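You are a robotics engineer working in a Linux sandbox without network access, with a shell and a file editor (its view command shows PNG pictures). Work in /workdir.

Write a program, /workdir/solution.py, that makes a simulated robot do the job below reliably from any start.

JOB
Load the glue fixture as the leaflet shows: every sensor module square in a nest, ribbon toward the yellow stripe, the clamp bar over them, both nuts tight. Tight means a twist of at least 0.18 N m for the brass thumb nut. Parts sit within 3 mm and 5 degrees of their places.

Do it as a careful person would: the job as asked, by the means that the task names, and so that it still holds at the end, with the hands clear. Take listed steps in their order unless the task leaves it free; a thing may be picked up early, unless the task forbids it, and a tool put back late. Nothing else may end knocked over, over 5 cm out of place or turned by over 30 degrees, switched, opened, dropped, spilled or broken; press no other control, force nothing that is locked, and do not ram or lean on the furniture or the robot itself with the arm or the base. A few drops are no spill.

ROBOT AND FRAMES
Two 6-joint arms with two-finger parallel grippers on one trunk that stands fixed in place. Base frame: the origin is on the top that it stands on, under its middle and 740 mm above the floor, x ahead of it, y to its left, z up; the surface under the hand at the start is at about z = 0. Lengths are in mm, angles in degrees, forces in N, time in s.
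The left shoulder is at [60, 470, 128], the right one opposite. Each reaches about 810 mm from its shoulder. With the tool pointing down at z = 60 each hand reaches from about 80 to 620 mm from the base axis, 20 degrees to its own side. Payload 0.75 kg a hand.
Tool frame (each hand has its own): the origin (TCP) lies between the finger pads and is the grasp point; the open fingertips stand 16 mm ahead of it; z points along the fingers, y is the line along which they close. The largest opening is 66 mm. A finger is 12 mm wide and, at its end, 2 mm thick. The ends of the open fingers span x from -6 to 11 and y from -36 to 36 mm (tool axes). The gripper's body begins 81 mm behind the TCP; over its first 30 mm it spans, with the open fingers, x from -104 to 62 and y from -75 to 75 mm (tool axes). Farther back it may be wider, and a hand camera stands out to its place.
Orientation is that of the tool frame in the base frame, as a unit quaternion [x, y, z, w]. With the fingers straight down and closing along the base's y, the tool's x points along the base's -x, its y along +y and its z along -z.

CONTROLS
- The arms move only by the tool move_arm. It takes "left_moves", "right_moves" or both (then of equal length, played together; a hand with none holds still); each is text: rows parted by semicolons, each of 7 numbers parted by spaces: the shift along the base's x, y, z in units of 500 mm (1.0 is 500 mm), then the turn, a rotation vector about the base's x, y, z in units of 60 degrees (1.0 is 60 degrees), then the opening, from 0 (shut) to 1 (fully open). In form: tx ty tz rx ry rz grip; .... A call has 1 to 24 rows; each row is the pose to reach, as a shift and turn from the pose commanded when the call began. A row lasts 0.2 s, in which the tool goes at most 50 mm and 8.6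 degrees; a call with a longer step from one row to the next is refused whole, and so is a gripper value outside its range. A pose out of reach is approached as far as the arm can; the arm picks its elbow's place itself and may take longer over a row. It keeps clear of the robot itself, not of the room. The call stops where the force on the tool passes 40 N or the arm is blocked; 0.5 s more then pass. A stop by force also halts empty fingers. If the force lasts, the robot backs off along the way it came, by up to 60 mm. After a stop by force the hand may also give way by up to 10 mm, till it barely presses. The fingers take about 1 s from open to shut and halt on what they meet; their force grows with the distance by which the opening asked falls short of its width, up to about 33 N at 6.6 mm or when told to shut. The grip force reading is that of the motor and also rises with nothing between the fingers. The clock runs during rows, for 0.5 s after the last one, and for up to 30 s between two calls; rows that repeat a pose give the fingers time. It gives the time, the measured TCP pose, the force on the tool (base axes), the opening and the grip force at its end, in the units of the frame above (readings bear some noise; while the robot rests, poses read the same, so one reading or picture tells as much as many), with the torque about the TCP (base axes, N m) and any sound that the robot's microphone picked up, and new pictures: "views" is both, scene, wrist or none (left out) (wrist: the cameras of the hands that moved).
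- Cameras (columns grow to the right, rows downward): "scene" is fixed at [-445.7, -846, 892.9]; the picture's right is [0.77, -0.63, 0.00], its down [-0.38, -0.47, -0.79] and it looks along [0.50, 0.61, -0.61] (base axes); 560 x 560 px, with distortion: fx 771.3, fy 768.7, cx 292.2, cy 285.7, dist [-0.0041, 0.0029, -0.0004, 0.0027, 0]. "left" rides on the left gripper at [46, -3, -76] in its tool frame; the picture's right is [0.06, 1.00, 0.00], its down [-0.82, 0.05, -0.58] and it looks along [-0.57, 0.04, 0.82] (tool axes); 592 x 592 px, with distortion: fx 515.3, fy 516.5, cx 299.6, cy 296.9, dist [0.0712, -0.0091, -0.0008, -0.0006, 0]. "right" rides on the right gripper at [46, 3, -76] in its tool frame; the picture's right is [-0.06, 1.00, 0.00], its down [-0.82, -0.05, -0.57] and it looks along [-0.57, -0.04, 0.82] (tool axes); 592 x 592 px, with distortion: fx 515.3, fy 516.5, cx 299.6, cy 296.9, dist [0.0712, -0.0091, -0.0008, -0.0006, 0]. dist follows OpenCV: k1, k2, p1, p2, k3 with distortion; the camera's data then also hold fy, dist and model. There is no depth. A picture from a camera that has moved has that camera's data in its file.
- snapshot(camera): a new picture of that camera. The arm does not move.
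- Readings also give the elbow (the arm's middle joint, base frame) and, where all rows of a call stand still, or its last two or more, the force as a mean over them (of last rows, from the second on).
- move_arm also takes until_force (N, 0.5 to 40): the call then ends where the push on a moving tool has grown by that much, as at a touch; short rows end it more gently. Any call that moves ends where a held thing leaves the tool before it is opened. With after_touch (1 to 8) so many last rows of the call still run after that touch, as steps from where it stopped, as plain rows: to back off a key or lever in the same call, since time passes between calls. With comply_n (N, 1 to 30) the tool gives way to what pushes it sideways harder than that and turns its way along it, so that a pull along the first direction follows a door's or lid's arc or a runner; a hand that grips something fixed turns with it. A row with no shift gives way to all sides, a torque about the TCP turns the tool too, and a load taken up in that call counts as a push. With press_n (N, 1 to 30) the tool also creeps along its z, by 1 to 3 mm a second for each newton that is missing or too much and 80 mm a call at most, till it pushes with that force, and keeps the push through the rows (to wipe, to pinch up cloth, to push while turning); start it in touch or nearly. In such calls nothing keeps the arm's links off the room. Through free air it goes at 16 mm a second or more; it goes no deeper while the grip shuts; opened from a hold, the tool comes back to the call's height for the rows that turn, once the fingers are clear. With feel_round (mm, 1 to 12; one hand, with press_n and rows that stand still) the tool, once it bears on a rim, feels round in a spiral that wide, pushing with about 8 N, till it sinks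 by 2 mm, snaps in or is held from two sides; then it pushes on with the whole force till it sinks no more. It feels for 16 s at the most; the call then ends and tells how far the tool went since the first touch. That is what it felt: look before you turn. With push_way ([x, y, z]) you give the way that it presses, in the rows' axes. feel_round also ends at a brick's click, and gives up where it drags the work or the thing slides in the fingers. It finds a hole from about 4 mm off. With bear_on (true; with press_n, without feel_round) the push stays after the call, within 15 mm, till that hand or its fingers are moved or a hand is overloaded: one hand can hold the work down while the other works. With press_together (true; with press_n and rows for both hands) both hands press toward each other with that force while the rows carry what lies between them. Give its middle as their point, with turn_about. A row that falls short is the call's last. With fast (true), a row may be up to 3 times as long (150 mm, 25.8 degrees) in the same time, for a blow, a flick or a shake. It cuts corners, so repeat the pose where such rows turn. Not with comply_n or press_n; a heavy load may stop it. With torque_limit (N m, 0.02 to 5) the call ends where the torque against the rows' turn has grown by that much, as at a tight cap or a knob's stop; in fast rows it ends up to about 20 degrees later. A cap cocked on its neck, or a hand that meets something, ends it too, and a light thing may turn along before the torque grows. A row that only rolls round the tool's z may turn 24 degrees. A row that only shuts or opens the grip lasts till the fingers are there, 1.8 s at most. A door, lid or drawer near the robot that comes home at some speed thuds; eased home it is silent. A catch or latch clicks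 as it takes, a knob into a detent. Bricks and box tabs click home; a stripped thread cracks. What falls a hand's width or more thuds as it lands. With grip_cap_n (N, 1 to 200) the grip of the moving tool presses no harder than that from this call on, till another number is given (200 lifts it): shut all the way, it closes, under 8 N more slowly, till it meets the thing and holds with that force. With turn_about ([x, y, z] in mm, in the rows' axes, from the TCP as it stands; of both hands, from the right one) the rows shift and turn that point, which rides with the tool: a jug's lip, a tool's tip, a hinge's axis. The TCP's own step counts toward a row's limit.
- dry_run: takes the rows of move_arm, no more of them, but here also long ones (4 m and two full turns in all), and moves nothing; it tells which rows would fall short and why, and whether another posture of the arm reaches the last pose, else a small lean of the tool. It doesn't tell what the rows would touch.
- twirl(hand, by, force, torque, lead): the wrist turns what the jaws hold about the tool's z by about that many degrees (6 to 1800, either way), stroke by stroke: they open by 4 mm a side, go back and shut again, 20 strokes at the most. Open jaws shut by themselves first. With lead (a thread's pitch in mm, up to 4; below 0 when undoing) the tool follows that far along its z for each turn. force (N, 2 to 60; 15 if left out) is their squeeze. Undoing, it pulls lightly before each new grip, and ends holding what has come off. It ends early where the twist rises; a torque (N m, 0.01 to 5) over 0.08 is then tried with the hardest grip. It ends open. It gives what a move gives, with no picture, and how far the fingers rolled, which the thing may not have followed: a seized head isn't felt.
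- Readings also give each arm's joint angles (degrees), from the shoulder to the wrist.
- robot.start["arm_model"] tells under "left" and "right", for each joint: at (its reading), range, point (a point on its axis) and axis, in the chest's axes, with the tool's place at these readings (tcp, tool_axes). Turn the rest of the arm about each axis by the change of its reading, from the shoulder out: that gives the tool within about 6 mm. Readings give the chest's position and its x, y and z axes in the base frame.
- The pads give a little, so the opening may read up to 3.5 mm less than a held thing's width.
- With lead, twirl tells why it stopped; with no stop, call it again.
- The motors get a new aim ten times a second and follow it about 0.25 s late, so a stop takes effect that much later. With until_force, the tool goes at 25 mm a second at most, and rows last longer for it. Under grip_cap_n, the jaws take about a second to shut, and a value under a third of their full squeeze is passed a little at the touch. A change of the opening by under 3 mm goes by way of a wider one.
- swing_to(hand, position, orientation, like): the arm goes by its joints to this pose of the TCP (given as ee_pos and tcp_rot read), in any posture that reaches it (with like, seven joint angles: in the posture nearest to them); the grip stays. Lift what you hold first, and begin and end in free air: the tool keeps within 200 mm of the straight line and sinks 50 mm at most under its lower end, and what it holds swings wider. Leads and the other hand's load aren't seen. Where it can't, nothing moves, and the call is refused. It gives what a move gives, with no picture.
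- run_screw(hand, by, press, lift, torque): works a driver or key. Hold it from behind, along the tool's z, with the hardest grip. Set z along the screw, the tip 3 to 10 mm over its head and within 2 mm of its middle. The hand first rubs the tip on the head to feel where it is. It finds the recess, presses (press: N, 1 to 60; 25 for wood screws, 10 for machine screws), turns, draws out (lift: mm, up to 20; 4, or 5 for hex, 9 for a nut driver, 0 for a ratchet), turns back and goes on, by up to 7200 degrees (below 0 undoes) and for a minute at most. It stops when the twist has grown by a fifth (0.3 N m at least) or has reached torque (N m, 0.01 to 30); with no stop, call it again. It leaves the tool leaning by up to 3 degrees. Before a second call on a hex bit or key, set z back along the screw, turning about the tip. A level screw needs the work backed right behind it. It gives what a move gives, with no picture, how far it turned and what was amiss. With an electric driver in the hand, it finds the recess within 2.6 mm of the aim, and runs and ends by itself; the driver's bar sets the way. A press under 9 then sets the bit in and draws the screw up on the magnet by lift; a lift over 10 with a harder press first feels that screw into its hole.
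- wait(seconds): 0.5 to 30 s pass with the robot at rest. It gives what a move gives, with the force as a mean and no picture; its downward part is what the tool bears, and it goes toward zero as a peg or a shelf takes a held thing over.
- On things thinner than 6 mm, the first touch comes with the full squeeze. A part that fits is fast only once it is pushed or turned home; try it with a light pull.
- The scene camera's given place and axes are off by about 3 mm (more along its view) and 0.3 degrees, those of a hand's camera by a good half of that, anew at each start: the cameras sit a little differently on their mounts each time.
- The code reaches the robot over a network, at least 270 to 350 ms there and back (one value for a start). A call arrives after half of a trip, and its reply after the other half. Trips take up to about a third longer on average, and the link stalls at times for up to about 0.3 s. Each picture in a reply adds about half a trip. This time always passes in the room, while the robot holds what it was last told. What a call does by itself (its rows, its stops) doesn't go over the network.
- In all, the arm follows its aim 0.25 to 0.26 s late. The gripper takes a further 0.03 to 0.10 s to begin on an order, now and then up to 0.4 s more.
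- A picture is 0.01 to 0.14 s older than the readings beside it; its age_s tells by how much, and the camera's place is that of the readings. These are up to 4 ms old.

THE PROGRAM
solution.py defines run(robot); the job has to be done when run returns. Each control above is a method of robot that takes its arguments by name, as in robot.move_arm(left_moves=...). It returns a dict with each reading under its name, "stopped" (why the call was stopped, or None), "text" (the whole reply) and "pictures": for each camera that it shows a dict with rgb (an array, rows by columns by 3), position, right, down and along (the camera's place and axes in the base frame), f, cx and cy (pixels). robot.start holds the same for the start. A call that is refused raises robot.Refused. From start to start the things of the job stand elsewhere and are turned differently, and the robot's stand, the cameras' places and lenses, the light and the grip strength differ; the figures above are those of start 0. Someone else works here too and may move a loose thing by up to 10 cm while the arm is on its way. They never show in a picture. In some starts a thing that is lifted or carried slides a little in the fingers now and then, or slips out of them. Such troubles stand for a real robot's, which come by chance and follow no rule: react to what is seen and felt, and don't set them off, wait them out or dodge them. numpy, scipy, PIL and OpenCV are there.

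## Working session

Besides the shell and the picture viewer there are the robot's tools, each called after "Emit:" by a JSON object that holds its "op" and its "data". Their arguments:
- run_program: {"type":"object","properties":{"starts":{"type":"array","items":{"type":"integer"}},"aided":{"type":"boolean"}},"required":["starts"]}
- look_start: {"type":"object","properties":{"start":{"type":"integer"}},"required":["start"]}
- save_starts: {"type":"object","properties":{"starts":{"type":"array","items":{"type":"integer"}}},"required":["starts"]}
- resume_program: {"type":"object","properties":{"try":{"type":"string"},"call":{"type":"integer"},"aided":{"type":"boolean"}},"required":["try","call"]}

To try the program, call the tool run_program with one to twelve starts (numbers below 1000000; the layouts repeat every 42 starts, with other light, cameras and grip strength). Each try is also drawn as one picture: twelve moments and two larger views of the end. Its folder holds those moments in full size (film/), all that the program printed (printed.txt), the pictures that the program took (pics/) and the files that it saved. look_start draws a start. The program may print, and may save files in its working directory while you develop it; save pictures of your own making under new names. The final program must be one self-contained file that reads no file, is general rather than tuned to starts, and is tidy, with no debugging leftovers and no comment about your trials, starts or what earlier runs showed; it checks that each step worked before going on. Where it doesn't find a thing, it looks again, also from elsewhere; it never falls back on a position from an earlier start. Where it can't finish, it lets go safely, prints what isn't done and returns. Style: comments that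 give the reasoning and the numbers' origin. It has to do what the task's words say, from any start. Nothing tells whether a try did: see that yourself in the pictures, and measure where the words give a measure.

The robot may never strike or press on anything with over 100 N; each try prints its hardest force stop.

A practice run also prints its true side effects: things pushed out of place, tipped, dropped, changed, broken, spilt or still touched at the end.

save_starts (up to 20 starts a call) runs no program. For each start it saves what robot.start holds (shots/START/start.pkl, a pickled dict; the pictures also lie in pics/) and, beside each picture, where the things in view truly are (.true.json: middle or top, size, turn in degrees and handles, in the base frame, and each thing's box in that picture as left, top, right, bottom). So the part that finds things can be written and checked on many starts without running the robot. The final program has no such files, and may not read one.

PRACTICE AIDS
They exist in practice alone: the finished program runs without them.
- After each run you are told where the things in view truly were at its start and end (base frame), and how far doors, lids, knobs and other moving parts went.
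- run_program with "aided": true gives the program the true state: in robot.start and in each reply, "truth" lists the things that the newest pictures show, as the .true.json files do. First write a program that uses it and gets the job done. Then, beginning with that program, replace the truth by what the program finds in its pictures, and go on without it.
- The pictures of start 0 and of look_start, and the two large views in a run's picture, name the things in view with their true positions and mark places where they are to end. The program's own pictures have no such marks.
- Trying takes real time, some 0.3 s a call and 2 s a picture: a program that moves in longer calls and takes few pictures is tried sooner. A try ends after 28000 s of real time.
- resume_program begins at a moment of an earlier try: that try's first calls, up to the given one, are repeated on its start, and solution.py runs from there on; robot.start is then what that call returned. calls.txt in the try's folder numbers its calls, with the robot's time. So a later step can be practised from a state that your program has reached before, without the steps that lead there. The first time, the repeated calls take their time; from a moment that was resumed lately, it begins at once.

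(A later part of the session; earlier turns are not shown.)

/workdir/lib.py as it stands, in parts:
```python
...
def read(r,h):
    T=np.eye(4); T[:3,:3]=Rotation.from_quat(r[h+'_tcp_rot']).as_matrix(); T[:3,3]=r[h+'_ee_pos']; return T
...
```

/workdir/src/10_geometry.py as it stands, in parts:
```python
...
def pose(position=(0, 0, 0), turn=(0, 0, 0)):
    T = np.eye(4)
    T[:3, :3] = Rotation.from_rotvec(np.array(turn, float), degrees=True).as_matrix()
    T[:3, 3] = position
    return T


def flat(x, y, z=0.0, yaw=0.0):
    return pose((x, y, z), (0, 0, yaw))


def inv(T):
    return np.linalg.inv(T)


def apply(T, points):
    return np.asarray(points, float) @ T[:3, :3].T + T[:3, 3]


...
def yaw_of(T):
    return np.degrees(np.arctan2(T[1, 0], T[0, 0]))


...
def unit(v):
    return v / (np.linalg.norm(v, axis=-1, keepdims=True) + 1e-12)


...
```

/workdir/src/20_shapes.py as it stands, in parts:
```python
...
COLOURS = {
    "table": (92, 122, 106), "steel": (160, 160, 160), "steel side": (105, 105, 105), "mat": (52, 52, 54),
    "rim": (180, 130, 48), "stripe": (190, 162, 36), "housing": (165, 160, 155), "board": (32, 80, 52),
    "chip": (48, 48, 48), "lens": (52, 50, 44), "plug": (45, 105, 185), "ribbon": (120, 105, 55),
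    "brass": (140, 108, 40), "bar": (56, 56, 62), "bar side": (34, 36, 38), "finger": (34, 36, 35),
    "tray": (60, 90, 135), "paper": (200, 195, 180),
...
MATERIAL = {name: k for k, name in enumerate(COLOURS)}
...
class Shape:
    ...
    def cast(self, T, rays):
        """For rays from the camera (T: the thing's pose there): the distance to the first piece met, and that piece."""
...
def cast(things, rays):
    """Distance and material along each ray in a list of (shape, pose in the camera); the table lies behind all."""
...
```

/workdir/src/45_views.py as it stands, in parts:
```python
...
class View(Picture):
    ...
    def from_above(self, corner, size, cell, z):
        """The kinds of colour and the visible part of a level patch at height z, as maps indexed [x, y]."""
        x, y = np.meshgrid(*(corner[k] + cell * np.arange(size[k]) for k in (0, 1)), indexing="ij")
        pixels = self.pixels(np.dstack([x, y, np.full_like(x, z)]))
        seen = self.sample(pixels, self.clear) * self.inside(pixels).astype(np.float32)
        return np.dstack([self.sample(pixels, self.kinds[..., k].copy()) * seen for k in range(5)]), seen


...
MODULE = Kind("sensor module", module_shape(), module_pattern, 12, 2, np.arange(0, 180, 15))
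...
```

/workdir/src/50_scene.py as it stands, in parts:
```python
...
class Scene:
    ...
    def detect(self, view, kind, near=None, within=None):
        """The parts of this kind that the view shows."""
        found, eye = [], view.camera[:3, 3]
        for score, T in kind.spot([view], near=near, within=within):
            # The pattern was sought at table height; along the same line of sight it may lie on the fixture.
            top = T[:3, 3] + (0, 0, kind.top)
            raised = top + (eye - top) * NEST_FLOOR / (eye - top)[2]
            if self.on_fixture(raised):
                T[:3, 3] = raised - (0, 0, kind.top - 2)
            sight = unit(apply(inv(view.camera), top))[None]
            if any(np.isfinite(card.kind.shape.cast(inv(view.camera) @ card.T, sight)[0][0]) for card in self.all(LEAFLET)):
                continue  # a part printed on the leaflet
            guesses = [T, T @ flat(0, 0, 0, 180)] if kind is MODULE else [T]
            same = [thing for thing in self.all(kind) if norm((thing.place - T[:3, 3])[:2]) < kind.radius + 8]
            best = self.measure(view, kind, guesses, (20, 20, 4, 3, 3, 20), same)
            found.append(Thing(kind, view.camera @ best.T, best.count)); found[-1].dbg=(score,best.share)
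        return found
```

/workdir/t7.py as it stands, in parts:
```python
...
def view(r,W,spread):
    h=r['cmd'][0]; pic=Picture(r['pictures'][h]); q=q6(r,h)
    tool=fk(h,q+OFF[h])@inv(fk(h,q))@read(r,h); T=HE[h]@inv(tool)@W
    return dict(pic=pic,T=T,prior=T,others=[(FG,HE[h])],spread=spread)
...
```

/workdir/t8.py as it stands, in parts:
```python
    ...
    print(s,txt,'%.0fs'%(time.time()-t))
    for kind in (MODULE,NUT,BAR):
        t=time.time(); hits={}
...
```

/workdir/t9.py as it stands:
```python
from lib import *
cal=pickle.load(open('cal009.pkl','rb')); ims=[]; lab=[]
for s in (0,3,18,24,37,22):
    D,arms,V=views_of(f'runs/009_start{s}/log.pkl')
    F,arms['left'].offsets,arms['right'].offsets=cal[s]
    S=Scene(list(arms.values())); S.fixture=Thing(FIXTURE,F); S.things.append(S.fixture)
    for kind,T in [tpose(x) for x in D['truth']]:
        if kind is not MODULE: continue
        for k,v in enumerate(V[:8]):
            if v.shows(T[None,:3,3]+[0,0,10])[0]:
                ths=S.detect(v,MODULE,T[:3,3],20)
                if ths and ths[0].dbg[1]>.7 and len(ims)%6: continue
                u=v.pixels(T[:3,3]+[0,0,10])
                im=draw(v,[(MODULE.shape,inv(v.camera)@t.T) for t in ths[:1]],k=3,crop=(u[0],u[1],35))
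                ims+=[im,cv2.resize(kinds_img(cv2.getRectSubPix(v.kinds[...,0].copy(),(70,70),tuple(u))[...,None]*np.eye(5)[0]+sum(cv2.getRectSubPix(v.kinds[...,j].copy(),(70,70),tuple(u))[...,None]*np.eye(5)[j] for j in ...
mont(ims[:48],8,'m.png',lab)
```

View /workdir/m.png

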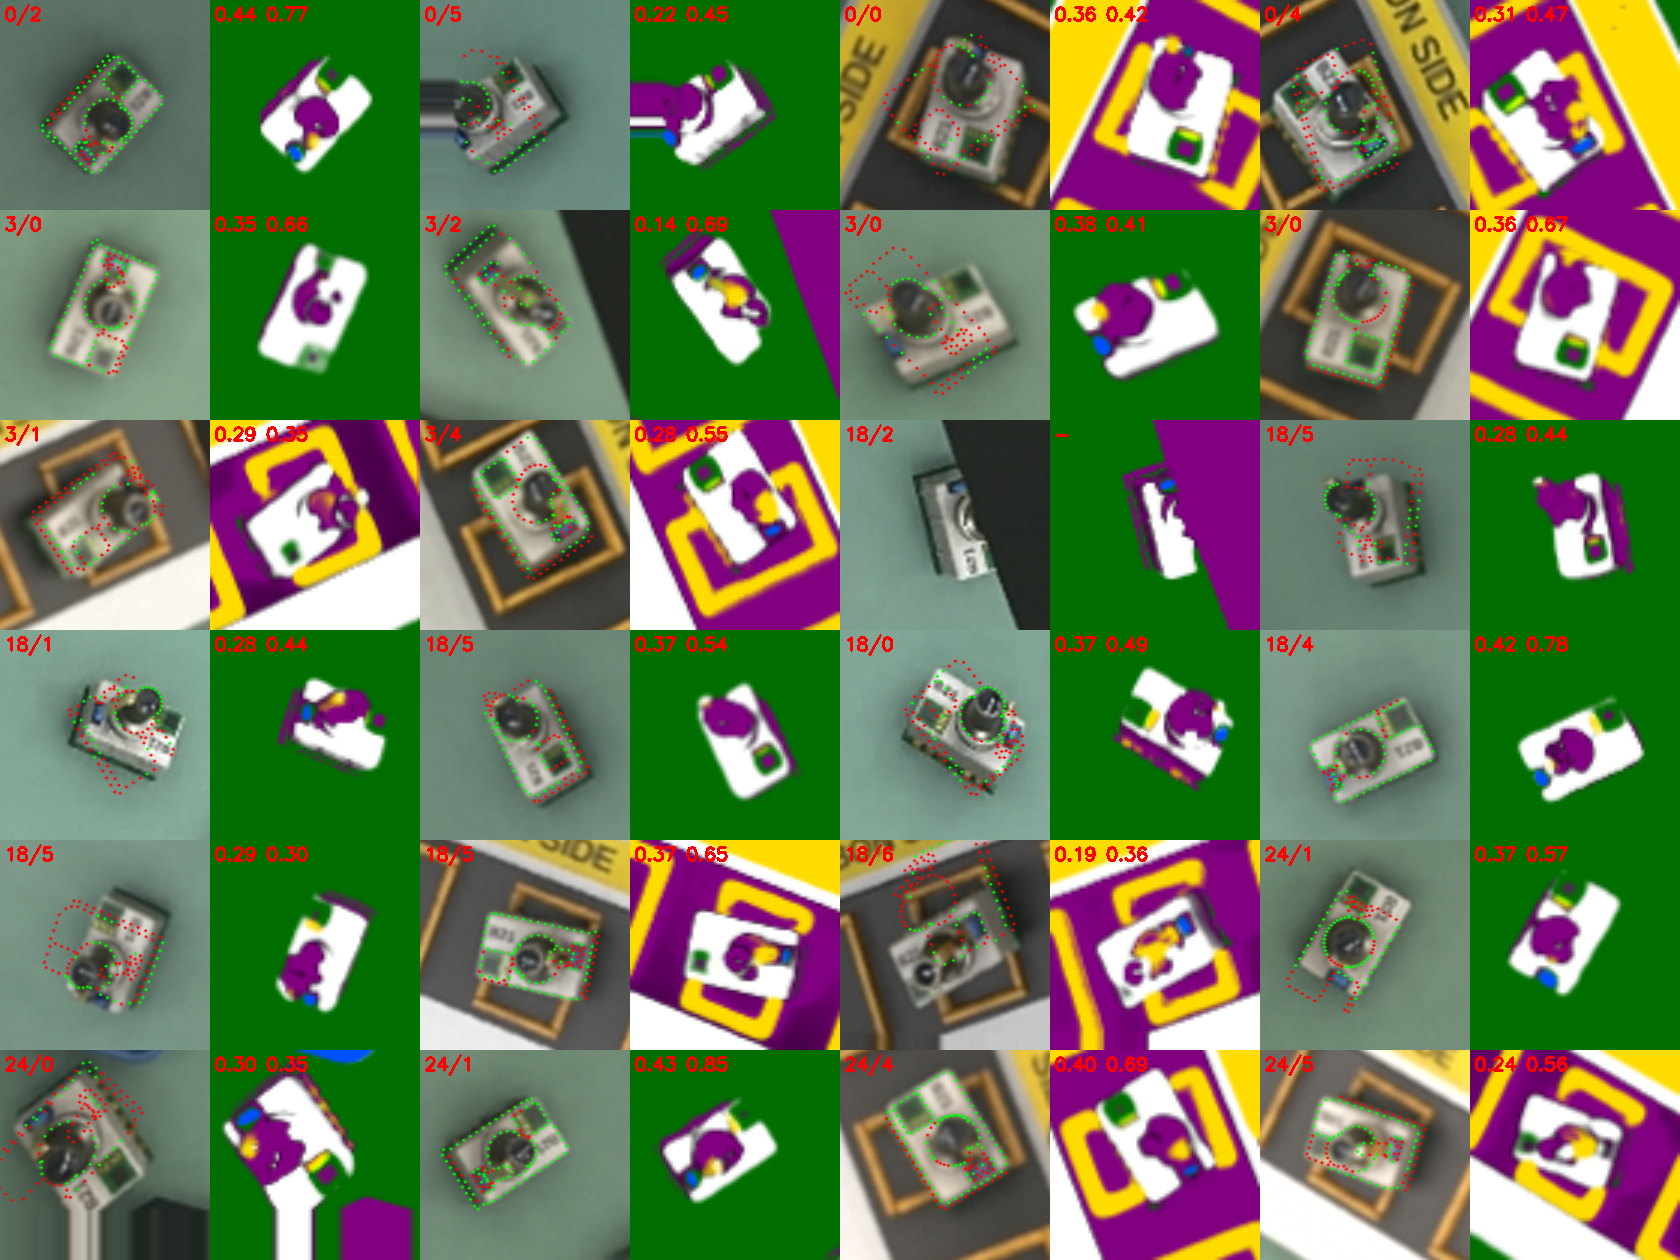

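```bash
cd /workdir && python - <<'E'
p='src/45_views.py'; s=open(p).read()
s+='''
# How much each kind of colour (light, dark, yellow, blue, green) speaks for a material of the module.
EVIDENCE = np.zeros((len(COLOURS) + 1, 5), np.float32)
EVIDENCE[[MATERIAL[name] for name in ("housing", "lens", "board", "plug")]] = [
    (1, -0.3, -1, -1, -1), (-0.7, 0.7, 0, -1, -1), (-0.7, 0.2, 0, -1, 0.3), (0, 0, 0, 4, 0)]


def align_module(view, poses, slide=12, half=34):
    """Draws a module as this view would show it in each pose, slides it to match, and returns the poses, best first."""
    middle, z = poses[0][:2, 3], poses[0][2, 3] + MODULE.top
    kinds, _ = view.from_above(middle - half - slide, [2 * (half + slide) + 1] * 2, 1, z)
    x, y = np.meshgrid(*(m + np.arange(-half, half + 1) for m in middle), indexing="ij")
    eye = inv(view.camera)
    rays = unit(apply(eye, np.c_[x.ravel(), y.ravel(), np.full(x.size, z)]))
    found = []
    for T in poses:
        piece = MODULE.shape.cast(eye @ T, rays)[1].reshape(x.shape)
        drawn = EVIDENCE[np.where(piece < 0, -1, MODULE.shape.material[piece])]
        score = sum(cv2.matchTemplate(kinds[..., k].copy(), drawn[..., k].copy(), cv2.TM_CCORR) for k in range(5))
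        shift = np.array(np.unravel_index(score.argmax(), score.shape)) - slide
        found.append((score.max() / drawn.max(2).sum(), pose((*shift, 0)) @ T))
    return sorted(found, key=lambda match: -match[0])
'''
open(p,'w').write(s)
p='src/50_scene.py'; s=open(p).read()
s=s.replace('''            guesses = [T, T @ flat(0, 0, 0, 180)] if kind is MODULE else [T]
''','''            guesses = [T]
            if kind is MODULE:
                matches = align_module(view, [T @ flat(0, 0, 0, yaw) for yaw in range(0, 360, 10)])
                score = matches[0][0]
                guesses = [matches[0][1], next(U for _, U in matches if abs(yaw_of(inv(U) @ matches[0][1])) > 120)]
''').replace("(20, 20, 4, 3, 3, 20), same)","(20, 20, 4, 3, 3, 20), same, 3 if kind is MODULE else 6)")
open(p,'w').write(s)
E
sed -i 's/for kind in (MODULE,NUT,BAR):/for kind in (MODULE,):/' t8.py; python t8.py | grep -v leaflet; python t9.py
```

```text
     sensor module [0.89, 0.86, 0.91, 0.76] 23s
     sensor module [0.81, 0.72, 0.89, 0.67] 20s
     sensor module [0.9, 0.76, 0.83, 0.58] 16s
     sensor module [0.89, 0.91, 0.93, 0.71] 23s
     sensor module [0.92, 0.82, 0.82, 0.49] 22s
     sensor module [0.84, 0.79, 0.86, 0.65] 26s
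     sensor module [0.0, 0.79, 0.94, 0.66] 22s
     sensor module [0.86, 0.88, 0.83, 0.88] 20s
     sensor module [0.88, 0.81, 0.64, 0.82] 19s
     sensor module [0.89, 0.92, 0.76, 0.67] 19s
     sensor module [0.87, 0.86, 0.87, 0.75] 25s
     sensor module [0.72, 0.82, 0.92, 0.82] 20s
sensor module 137
[[  0.02   0.18  15.     0.6   -2.38   0.  ]
 [  0.16   0.26  19.8    1.99  -1.91   0.09]
 [  0.33   0.49  37.     3.4   -1.4    0.43]
 [  0.54   0.74  56.     5.68  -0.98   1.  ]
 [  0.68   0.9   71.2   19.88  -0.27 165.15]
 [  0.72   0.94  78.    21.75   0.22 179.53]]
bad 279
[[  18.      4.      0.33    0.46   34.    170.23   -0.28  -83.39   30.4    16.08]
 [  18.      1.      0.13    0.45   18.     38.62   -1.38   -8.95  278.03 -140.87]
 [  36.      5.      0.25    0.45   26.     28.27   -1.65  171.75  284.62  140.96]
 [  36.      4.      0.33    0.45   33.    264.9   -19.85  133.95   24.92    5.84]
 [   8.      4.      0.39    0.44   33.    201.94  -18.55  139.33   27.69   -2.72]
 [  33.      4.      0.36    0.43   33.    129.1    -0.68 -146.67   24.72   -2.64]]
```

View /workdir/m.png

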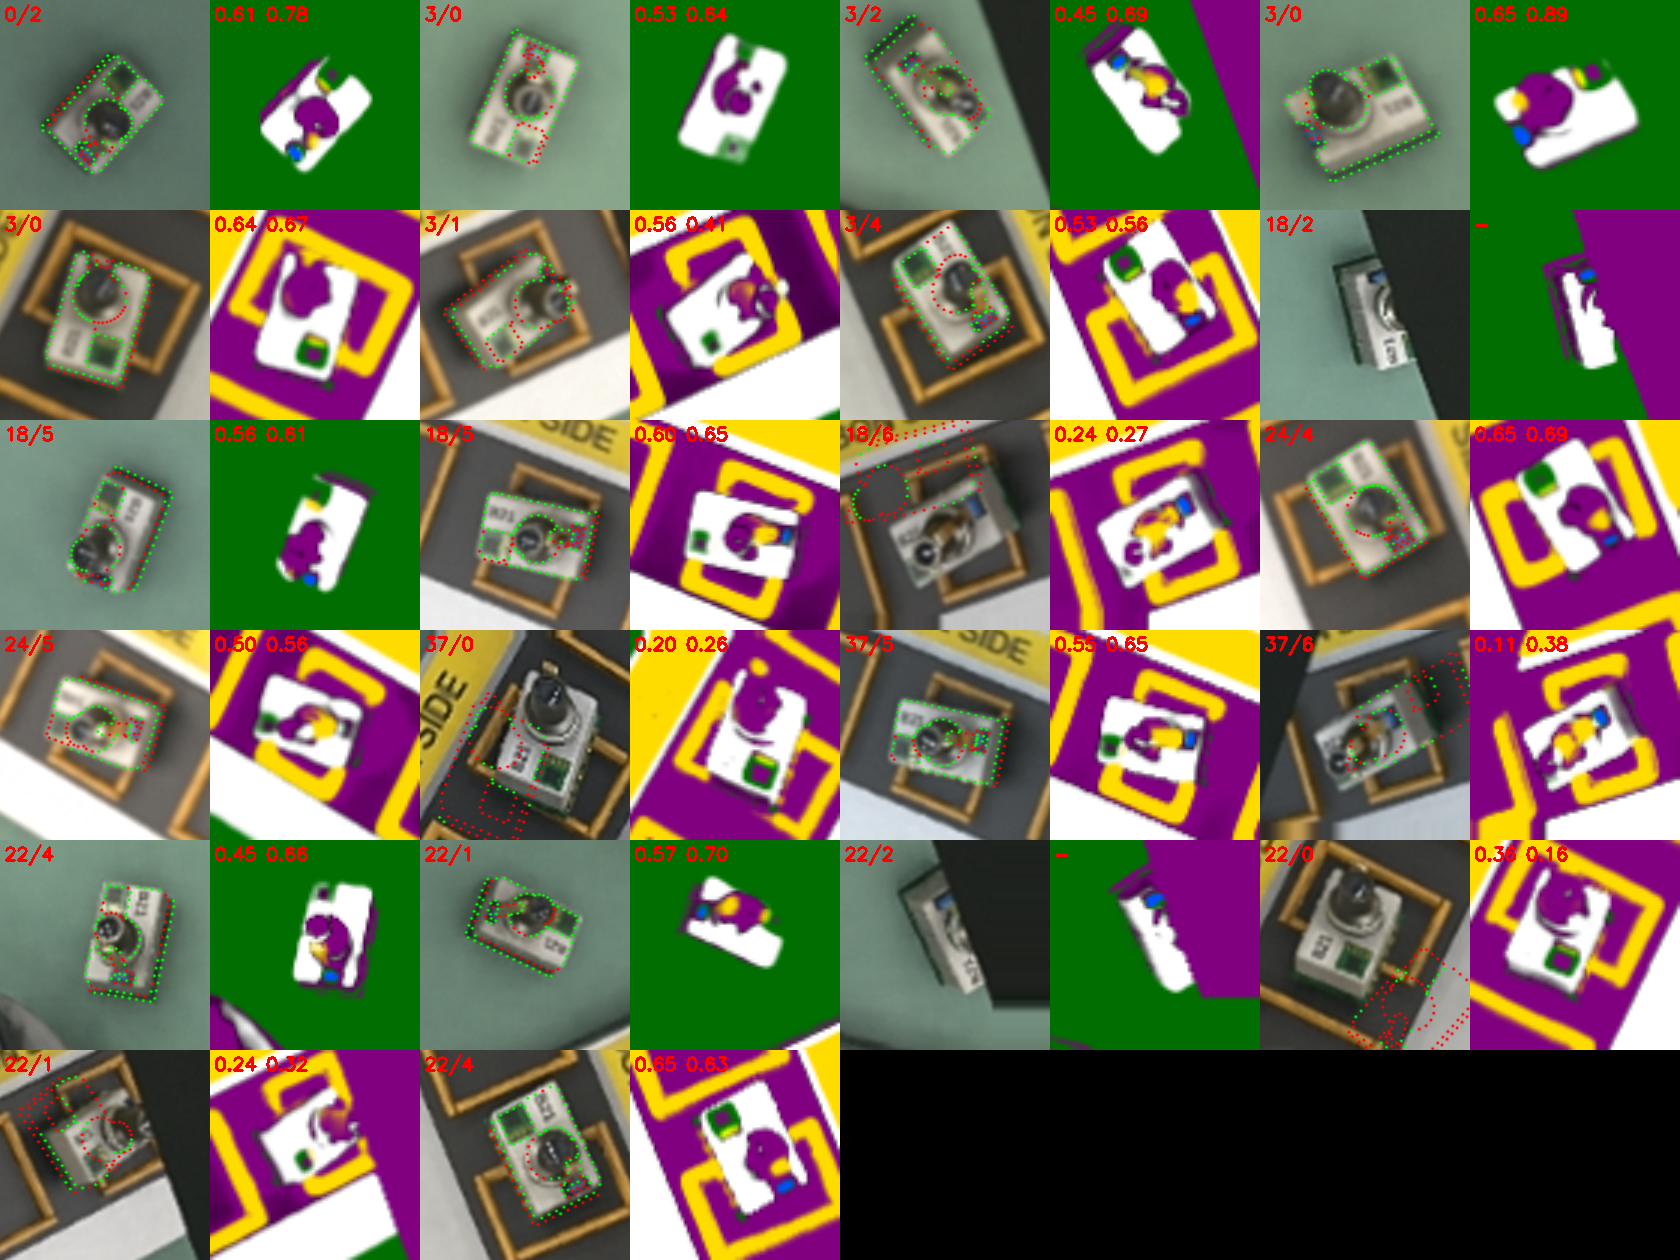

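```bash
cd /workdir && ls -la . src runs | head -100 && wc -l src/*.py && cat src/10_geometry.py src/20_shapes.py
```

```text
.:
total 6488
drwxr-xr-x  7 agent agent    4096 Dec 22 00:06 .
drwxr-xr-x 22 root  root     4096 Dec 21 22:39 ..
-rw-r--r--  1 agent agent    3962 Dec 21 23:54 cal009.pkl
-rw-r--r--  1 agent agent    2132 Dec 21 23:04 dev.py
-rw-r--r--  1 agent agent    2415 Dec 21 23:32 exp_fric.py
-rw-r--r--  1 agent agent    1338 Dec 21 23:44 exp_survey.py
-rw-r--r--  1 agent agent   53830 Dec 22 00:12 gb.pkl
-rw-r--r--  1 agent agent    1398 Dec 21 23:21 kin_dev.py
-rw-r--r--  1 agent agent    4638 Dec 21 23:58 lib.py
-rw-r--r--  1 agent agent 2193244 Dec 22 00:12 m.png
-rw-r--r--  1 agent agent 3234719 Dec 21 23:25 m2.png
-rw-r--r--  1 agent agent 1013399 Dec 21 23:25 m3.png
-rw-r--r--  1 agent agent    4834 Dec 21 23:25 models_dev.py
-rw-r--r--  1 agent agent     620 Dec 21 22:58 montage.py
drwxr-xr-x  2 agent agent    4096 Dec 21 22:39 pics
drwxr-xr-x 26 agent agent    4096 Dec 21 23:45 runs
drwxr-xr-x 44 agent agent    4096 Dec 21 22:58 shots
-rw-r--r--  1 agent agent   26648 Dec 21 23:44 solution.py
drwxr-xr-x  2 agent agent    4096 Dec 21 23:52 src
drwxr-xr-x  3 agent agent    4096 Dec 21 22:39 start0
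-rw-r--r--  1 agent agent     724 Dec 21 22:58 stats.py
-rw-r--r--  1 agent agent     501 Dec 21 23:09 t1.py
-rw-r--r--  1 agent agent     539 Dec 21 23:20 t2.py
-rw-r--r--  1 agent agent     636 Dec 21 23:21 t3.py
-rw-r--r--  1 agent agent    1022 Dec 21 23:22 t4.py
-rw-r--r--  1 agent agent    1137 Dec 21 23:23 t5.py
-rw-r--r--  1 agent agent     930 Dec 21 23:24 t6.py
-rw-r--r--  1 agent agent    1853 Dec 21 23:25 t7.py
-rw-r--r--  1 agent agent    1662 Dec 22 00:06 t8.py
-rw-r--r--  1 agent agent    1080 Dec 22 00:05 t9.py

runs:
total 104
drwxr-xr-x 26 agent agent 4096 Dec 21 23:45 .
drwxr-xr-x  7 agent agent 4096 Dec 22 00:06 ..
drwxr-xr-x  3 agent agent 4096 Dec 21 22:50 002_start1
drwxr-xr-x  4 agent agent 4096 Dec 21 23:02 005_start0
drwxr-xr-x  4 agent agent 4096 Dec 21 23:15 006_start0
drwxr-xr-x  4 agent agent 4096 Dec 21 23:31 007_start1
drwxr-xr-x  4 agent agent 4096 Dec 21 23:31 007_start12
drwxr-xr-x  4 agent agent 4096 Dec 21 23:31 007_start28
drwxr-xr-x  4 agent agent 4096 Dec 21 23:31 007_start37
drwxr-xr-x  4 agent agent 4096 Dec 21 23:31 007_start5
drwxr-xr-x  4 agent agent 4096 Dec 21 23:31 007_start9
drwxr-xr-x  4 agent agent 4096 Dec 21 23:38 008_start0
drwxr-xr-x  4 agent agent 4096 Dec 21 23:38 008_start1
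drwxr-xr-x  4 agent agent 4096 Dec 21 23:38 008_start5
drwxr-xr-x  4 agent agent 4096 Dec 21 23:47 009_start0
drwxr-xr-x  4 agent agent 4096 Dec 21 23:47 009_start12
drwxr-xr-x  4 agent agent 4096 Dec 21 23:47 009_start16
drwxr-xr-x  4 agent agent 4096 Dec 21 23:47 009_start18
drwxr-xr-x  4 agent agent 4096 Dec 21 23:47 009_start22
drwxr-xr-x  4 agent agent 4096 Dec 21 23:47 009_start24
drwxr-xr-x  4 agent agent 4096 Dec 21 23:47 009_start28
drwxr-xr-x  4 agent agent 4096 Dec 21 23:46 009_start3
drwxr-xr-x  4 agent agent 4096 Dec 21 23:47 009_start33
drwxr-xr-x  4 agent agent 4096 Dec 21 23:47 009_start36
drwxr-xr-x  4 agent agent 4096 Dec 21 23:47 009_start37
drwxr-xr-x  4 agent agent 4096 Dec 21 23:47 009_start8

src:
total 60
drwxr-xr-x 2 agent agent 4096 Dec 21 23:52 .
drwxr-xr-x 7 agent agent 4096 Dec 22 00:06 ..
-rw-r--r-- 1 agent agent 3630 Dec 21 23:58 10_geometry.py
-rw-r--r-- 1 agent agent 3803 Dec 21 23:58 20_shapes.py
-rw-r--r-- 1 agent agent 3997 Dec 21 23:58 25_models.py
-rw-r--r-- 1 agent agent 6002 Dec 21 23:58 30_fitting.py
-rw-r--r-- 1 agent agent 2651 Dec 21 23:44 35_kinematics.py
-rw-r--r-- 1 agent agent 5362 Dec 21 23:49 40_arm.py
-rw-r--r-- 1 agent agent 9402 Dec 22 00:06 45_views.py
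-rw-r--r-- 1 agent agent 4733 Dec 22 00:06 50_scene.py
  105 src/10_geometry.py
   73 src/20_shapes.py
   72 src/25_models.py
  105 src/30_fitting.py
   57 src/35_kinematics.py
  111 src/40_arm.py
  168 src/45_views.py
   99 src/50_scene.py
  790 total
import copy

import cv2
import numpy as np
from scipy.spatial import ConvexHull
from scipy.spatial.transform import Rotation

# ---------------------------------------------------------------- poses
# A pose is a 4x4 matrix; lengths are in mm, angles in degrees.


def pose(position=(0, 0, 0), turn=(0, 0, 0)):
    T = np.eye(4)
    T[:3, :3] = Rotation.from_rotvec(np.array(turn, float), degrees=True).as_matrix()
    T[:3, 3] = position
    return T


def flat(x, y, z=0.0, yaw=0.0):
    return pose((x, y, z), (0, 0, yaw))


def inv(T):
    return np.linalg.inv(T)


def apply(T, points):
    return np.asarray(points, float) @ T[:3, :3].T + T[:3, 3]


def turn_of(T):
    return Rotation.from_matrix(T[:3, :3]).as_rotvec(degrees=True)


def yaw_of(T):
    return np.degrees(np.arctan2(T[1, 0], T[0, 0]))


def tilt_of(T):
    return np.degrees(np.arccos(np.clip(T[2, 2], -1, 1)))


def wrap(angle):
    return (angle + 180) % 360 - 180


def norm(v):
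    return float(np.linalg.norm(v))


def unit(v):
    return v / (np.linalg.norm(v, axis=-1, keepdims=True) + 1e-12)


# ---------------------------------------------------------------- pictures


class Picture:
    """One picture with its lens; `pose` is the camera's place as the robot gives it."""

    def __init__(self, data):
        self.rgb = np.asarray(data["rgb"])
        self.image = cv2.GaussianBlur(self.rgb.astype(np.float32), (0, 0), 0.7)
        self.palette = LOG_COLOUR
        self.height, self.width = self.rgb.shape[:2]
        self.f = float(data["f"])
        self.K = np.array([[self.f, 0, data["cx"]], [0, data.get("fy", self.f), data["cy"]], [0, 0, 1]])
        self.dist = np.array(data.get("dist", np.zeros(5)), float)
        u, _, v = np.linalg.svd(np.array([data["right"], data["down"], data["along"]], float).T)
        self.pose = np.eye(4)
        self.pose[:3, :3] = u @ v
        self.pose[:3, 3] = data["position"]

    def project(self, points):
        """Pixels of points in the camera's frame; points far outside the view stay far outside."""
        z = np.maximum(points[..., 2], 1e-3)
        x, y = points[..., 0] / z, points[..., 1] / z
        r = np.minimum(x * x + y * y, 1.5)
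        k1, k2, p1, p2, k3 = self.dist
        g = 1 + r * (k1 + r * (k2 + r * k3))
        xc, yc = np.clip(x, -1, 1), np.clip(y, -1, 1)
        u = x * g + 2 * p1 * xc * yc + p2 * (r + 2 * xc * xc)
        v = y * g + p1 * (r + 2 * yc * yc) + 2 * p2 * xc * yc
        return np.stack([self.K[0, 0] * u + self.K[0, 2], self.K[1, 1] * v + self.K[1, 2]], -1)

    def rays(self, pixels):
        pixels = np.ascontiguousarray(pixels, float).reshape(-1, 1, 2)
        n = cv2.undistortPoints(pixels, self.K, self.dist).reshape(-1, 2)
        return unit(np.c_[n, np.ones(len(n))])

    def inside(self, pixels, margin=2):
        u, v = pixels[..., 0], pixels[..., 1]
        return (u >= margin) & (v >= margin) & (u <= self.width - 1 - margin) & (v <= self.height - 1 - margin)

    def sample(self, pixels, image=None):
        """Colours at a 2-D array of pixel places."""
        pixels = np.clip(pixels, -5, 5000).astype(np.float32)
        return cv2.remap(self.image if image is None else image, pixels[..., 0], pixels[..., 1],
                         cv2.INTER_LINEAR, borderMode=cv2.BORDER_REPLICATE)

    def on_plane(self, pixels, z, camera=None):
        """Where the rays of these pixels meet the level plane at height z."""
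        camera = self.pose if camera is None else camera
        rays = self.rays(pixels) @ camera[:3, :3].T
        return camera[:3, 3] + rays * ((z - camera[2, 3]) / np.minimum(rays[:, 2], -1e-3))[:, None]


# ---------------------------------------------------------------- shapes
# Colours under neutral light. Only the ratios between them are used, so brightness and colour cast drop out.
COLOURS = {
    "table": (92, 122, 106), "steel": (160, 160, 160), "steel side": (105, 105, 105), "mat": (52, 52, 54),
    "rim": (180, 130, 48), "stripe": (190, 162, 36), "housing": (165, 160, 155), "board": (32, 80, 52),
    "chip": (48, 48, 48), "lens": (52, 50, 44), "plug": (45, 105, 185), "ribbon": (120, 105, 55),
    "brass": (140, 108, 40), "bar": (56, 56, 62), "bar side": (34, 36, 38), "finger": (34, 36, 35),
    "tray": (60, 90, 135), "paper": (200, 195, 180),
}
MATERIAL = {name: k for k, name in enumerate(COLOURS)}
LOG_COLOUR = np.log(np.array(list(COLOURS.values()), float))


def box(x0, x1, y0, y1, z0, z1):
    return [(x, y, z) for x in (x0, x1) for y in (y0, y1) for z in (z0, z1)]


def lathe(x, y, profile, sides=20):
    """A convex round body about an upright axis; the profile lists (radius, height)."""
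    a = np.arange(sides) * 2 * np.pi / sides
    grow = 2 / (1 + np.cos(np.pi / sides))  # so the polygon has the circle's mean radius
    return [(x + grow * r * c, y + grow * r * s, z) for r, z in profile for c, s in zip(np.cos(a), np.sin(a))]


class Shape:
    """A thing as a union of convex pieces, each of one material, given as (material, corner points)."""

    def __init__(self, pieces):
        planes, edges, spheres = [], [], []
        for k, (_, points) in enumerate(pieces):
            points = np.array(points, float)
            hull = ConvexHull(points)
            faces = hull.equations
            planes.append(np.unique(faces.round(6) + 0.0, axis=0))
            for i, others in enumerate(hull.neighbors):
                for corner, j in enumerate(others):
                    if i < j and faces[i, :3] @ faces[j, :3] < 0.9999:
                        a, b = points[np.delete(hull.simplices[i], corner)]
                        edges.append(np.r_[a, b, faces[i], faces[j], k])
            middle = (points.min(0) + points.max(0)) / 2
            spheres.append(np.r_[middle, np.linalg.norm(points - middle, axis=1).max()])
        self.planes, self.edges, self.spheres = planes, np.array(edges), np.array(spheres)
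        self.material = np.array([MATERIAL[name] for name, _ in pieces])
        self.corners = np.vstack([points for _, points in pieces])

    def cast(self, T, rays):
        """For rays from the camera (T: the thing's pose there): the distance to the first piece met, and that piece."""
        eye, rays = inv(T)[:3, 3], rays @ T[:3, :3]
        depth, piece = np.full(len(rays), np.inf), np.full(len(rays), -1)
        offset = self.spheres[:, :3] - eye
        near = (offset ** 2).sum(1)[:, None] - (offset @ rays.T) ** 2 < self.spheres[:, 3:] ** 2
        for k in np.flatnonzero(near.any(1)):
            ids = np.flatnonzero(near[k])
            planes = self.planes[k]
            slope = planes[:, :3] @ rays[ids].T
            slope[np.abs(slope) < 1e-9] = 1e-9
            reach = -(planes[:, :3] @ eye + planes[:, 3])[:, None] / slope
            enter = np.where(slope < 0, reach, -np.inf).max(0)
            hit = (enter < np.where(slope > 0, reach, np.inf).min(0)) & (enter > 0) & (enter < depth[ids])
            depth[ids[hit]], piece[ids[hit]] = enter[hit], k
        return depth, piece


def cast(things, rays):
    """Distance and material along each ray in a list of (shape, pose in the camera); the table lies behind all."""
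    depth, material = np.full(len(rays), np.inf), np.full(len(rays), MATERIAL["table"])
    for shape, T in things:
        d, piece = shape.cast(T, rays)
        nearer = d < depth
        depth[nearer], material[nearer] = d[nearer], shape.material[piece[nearer]]
    return depth, material
```

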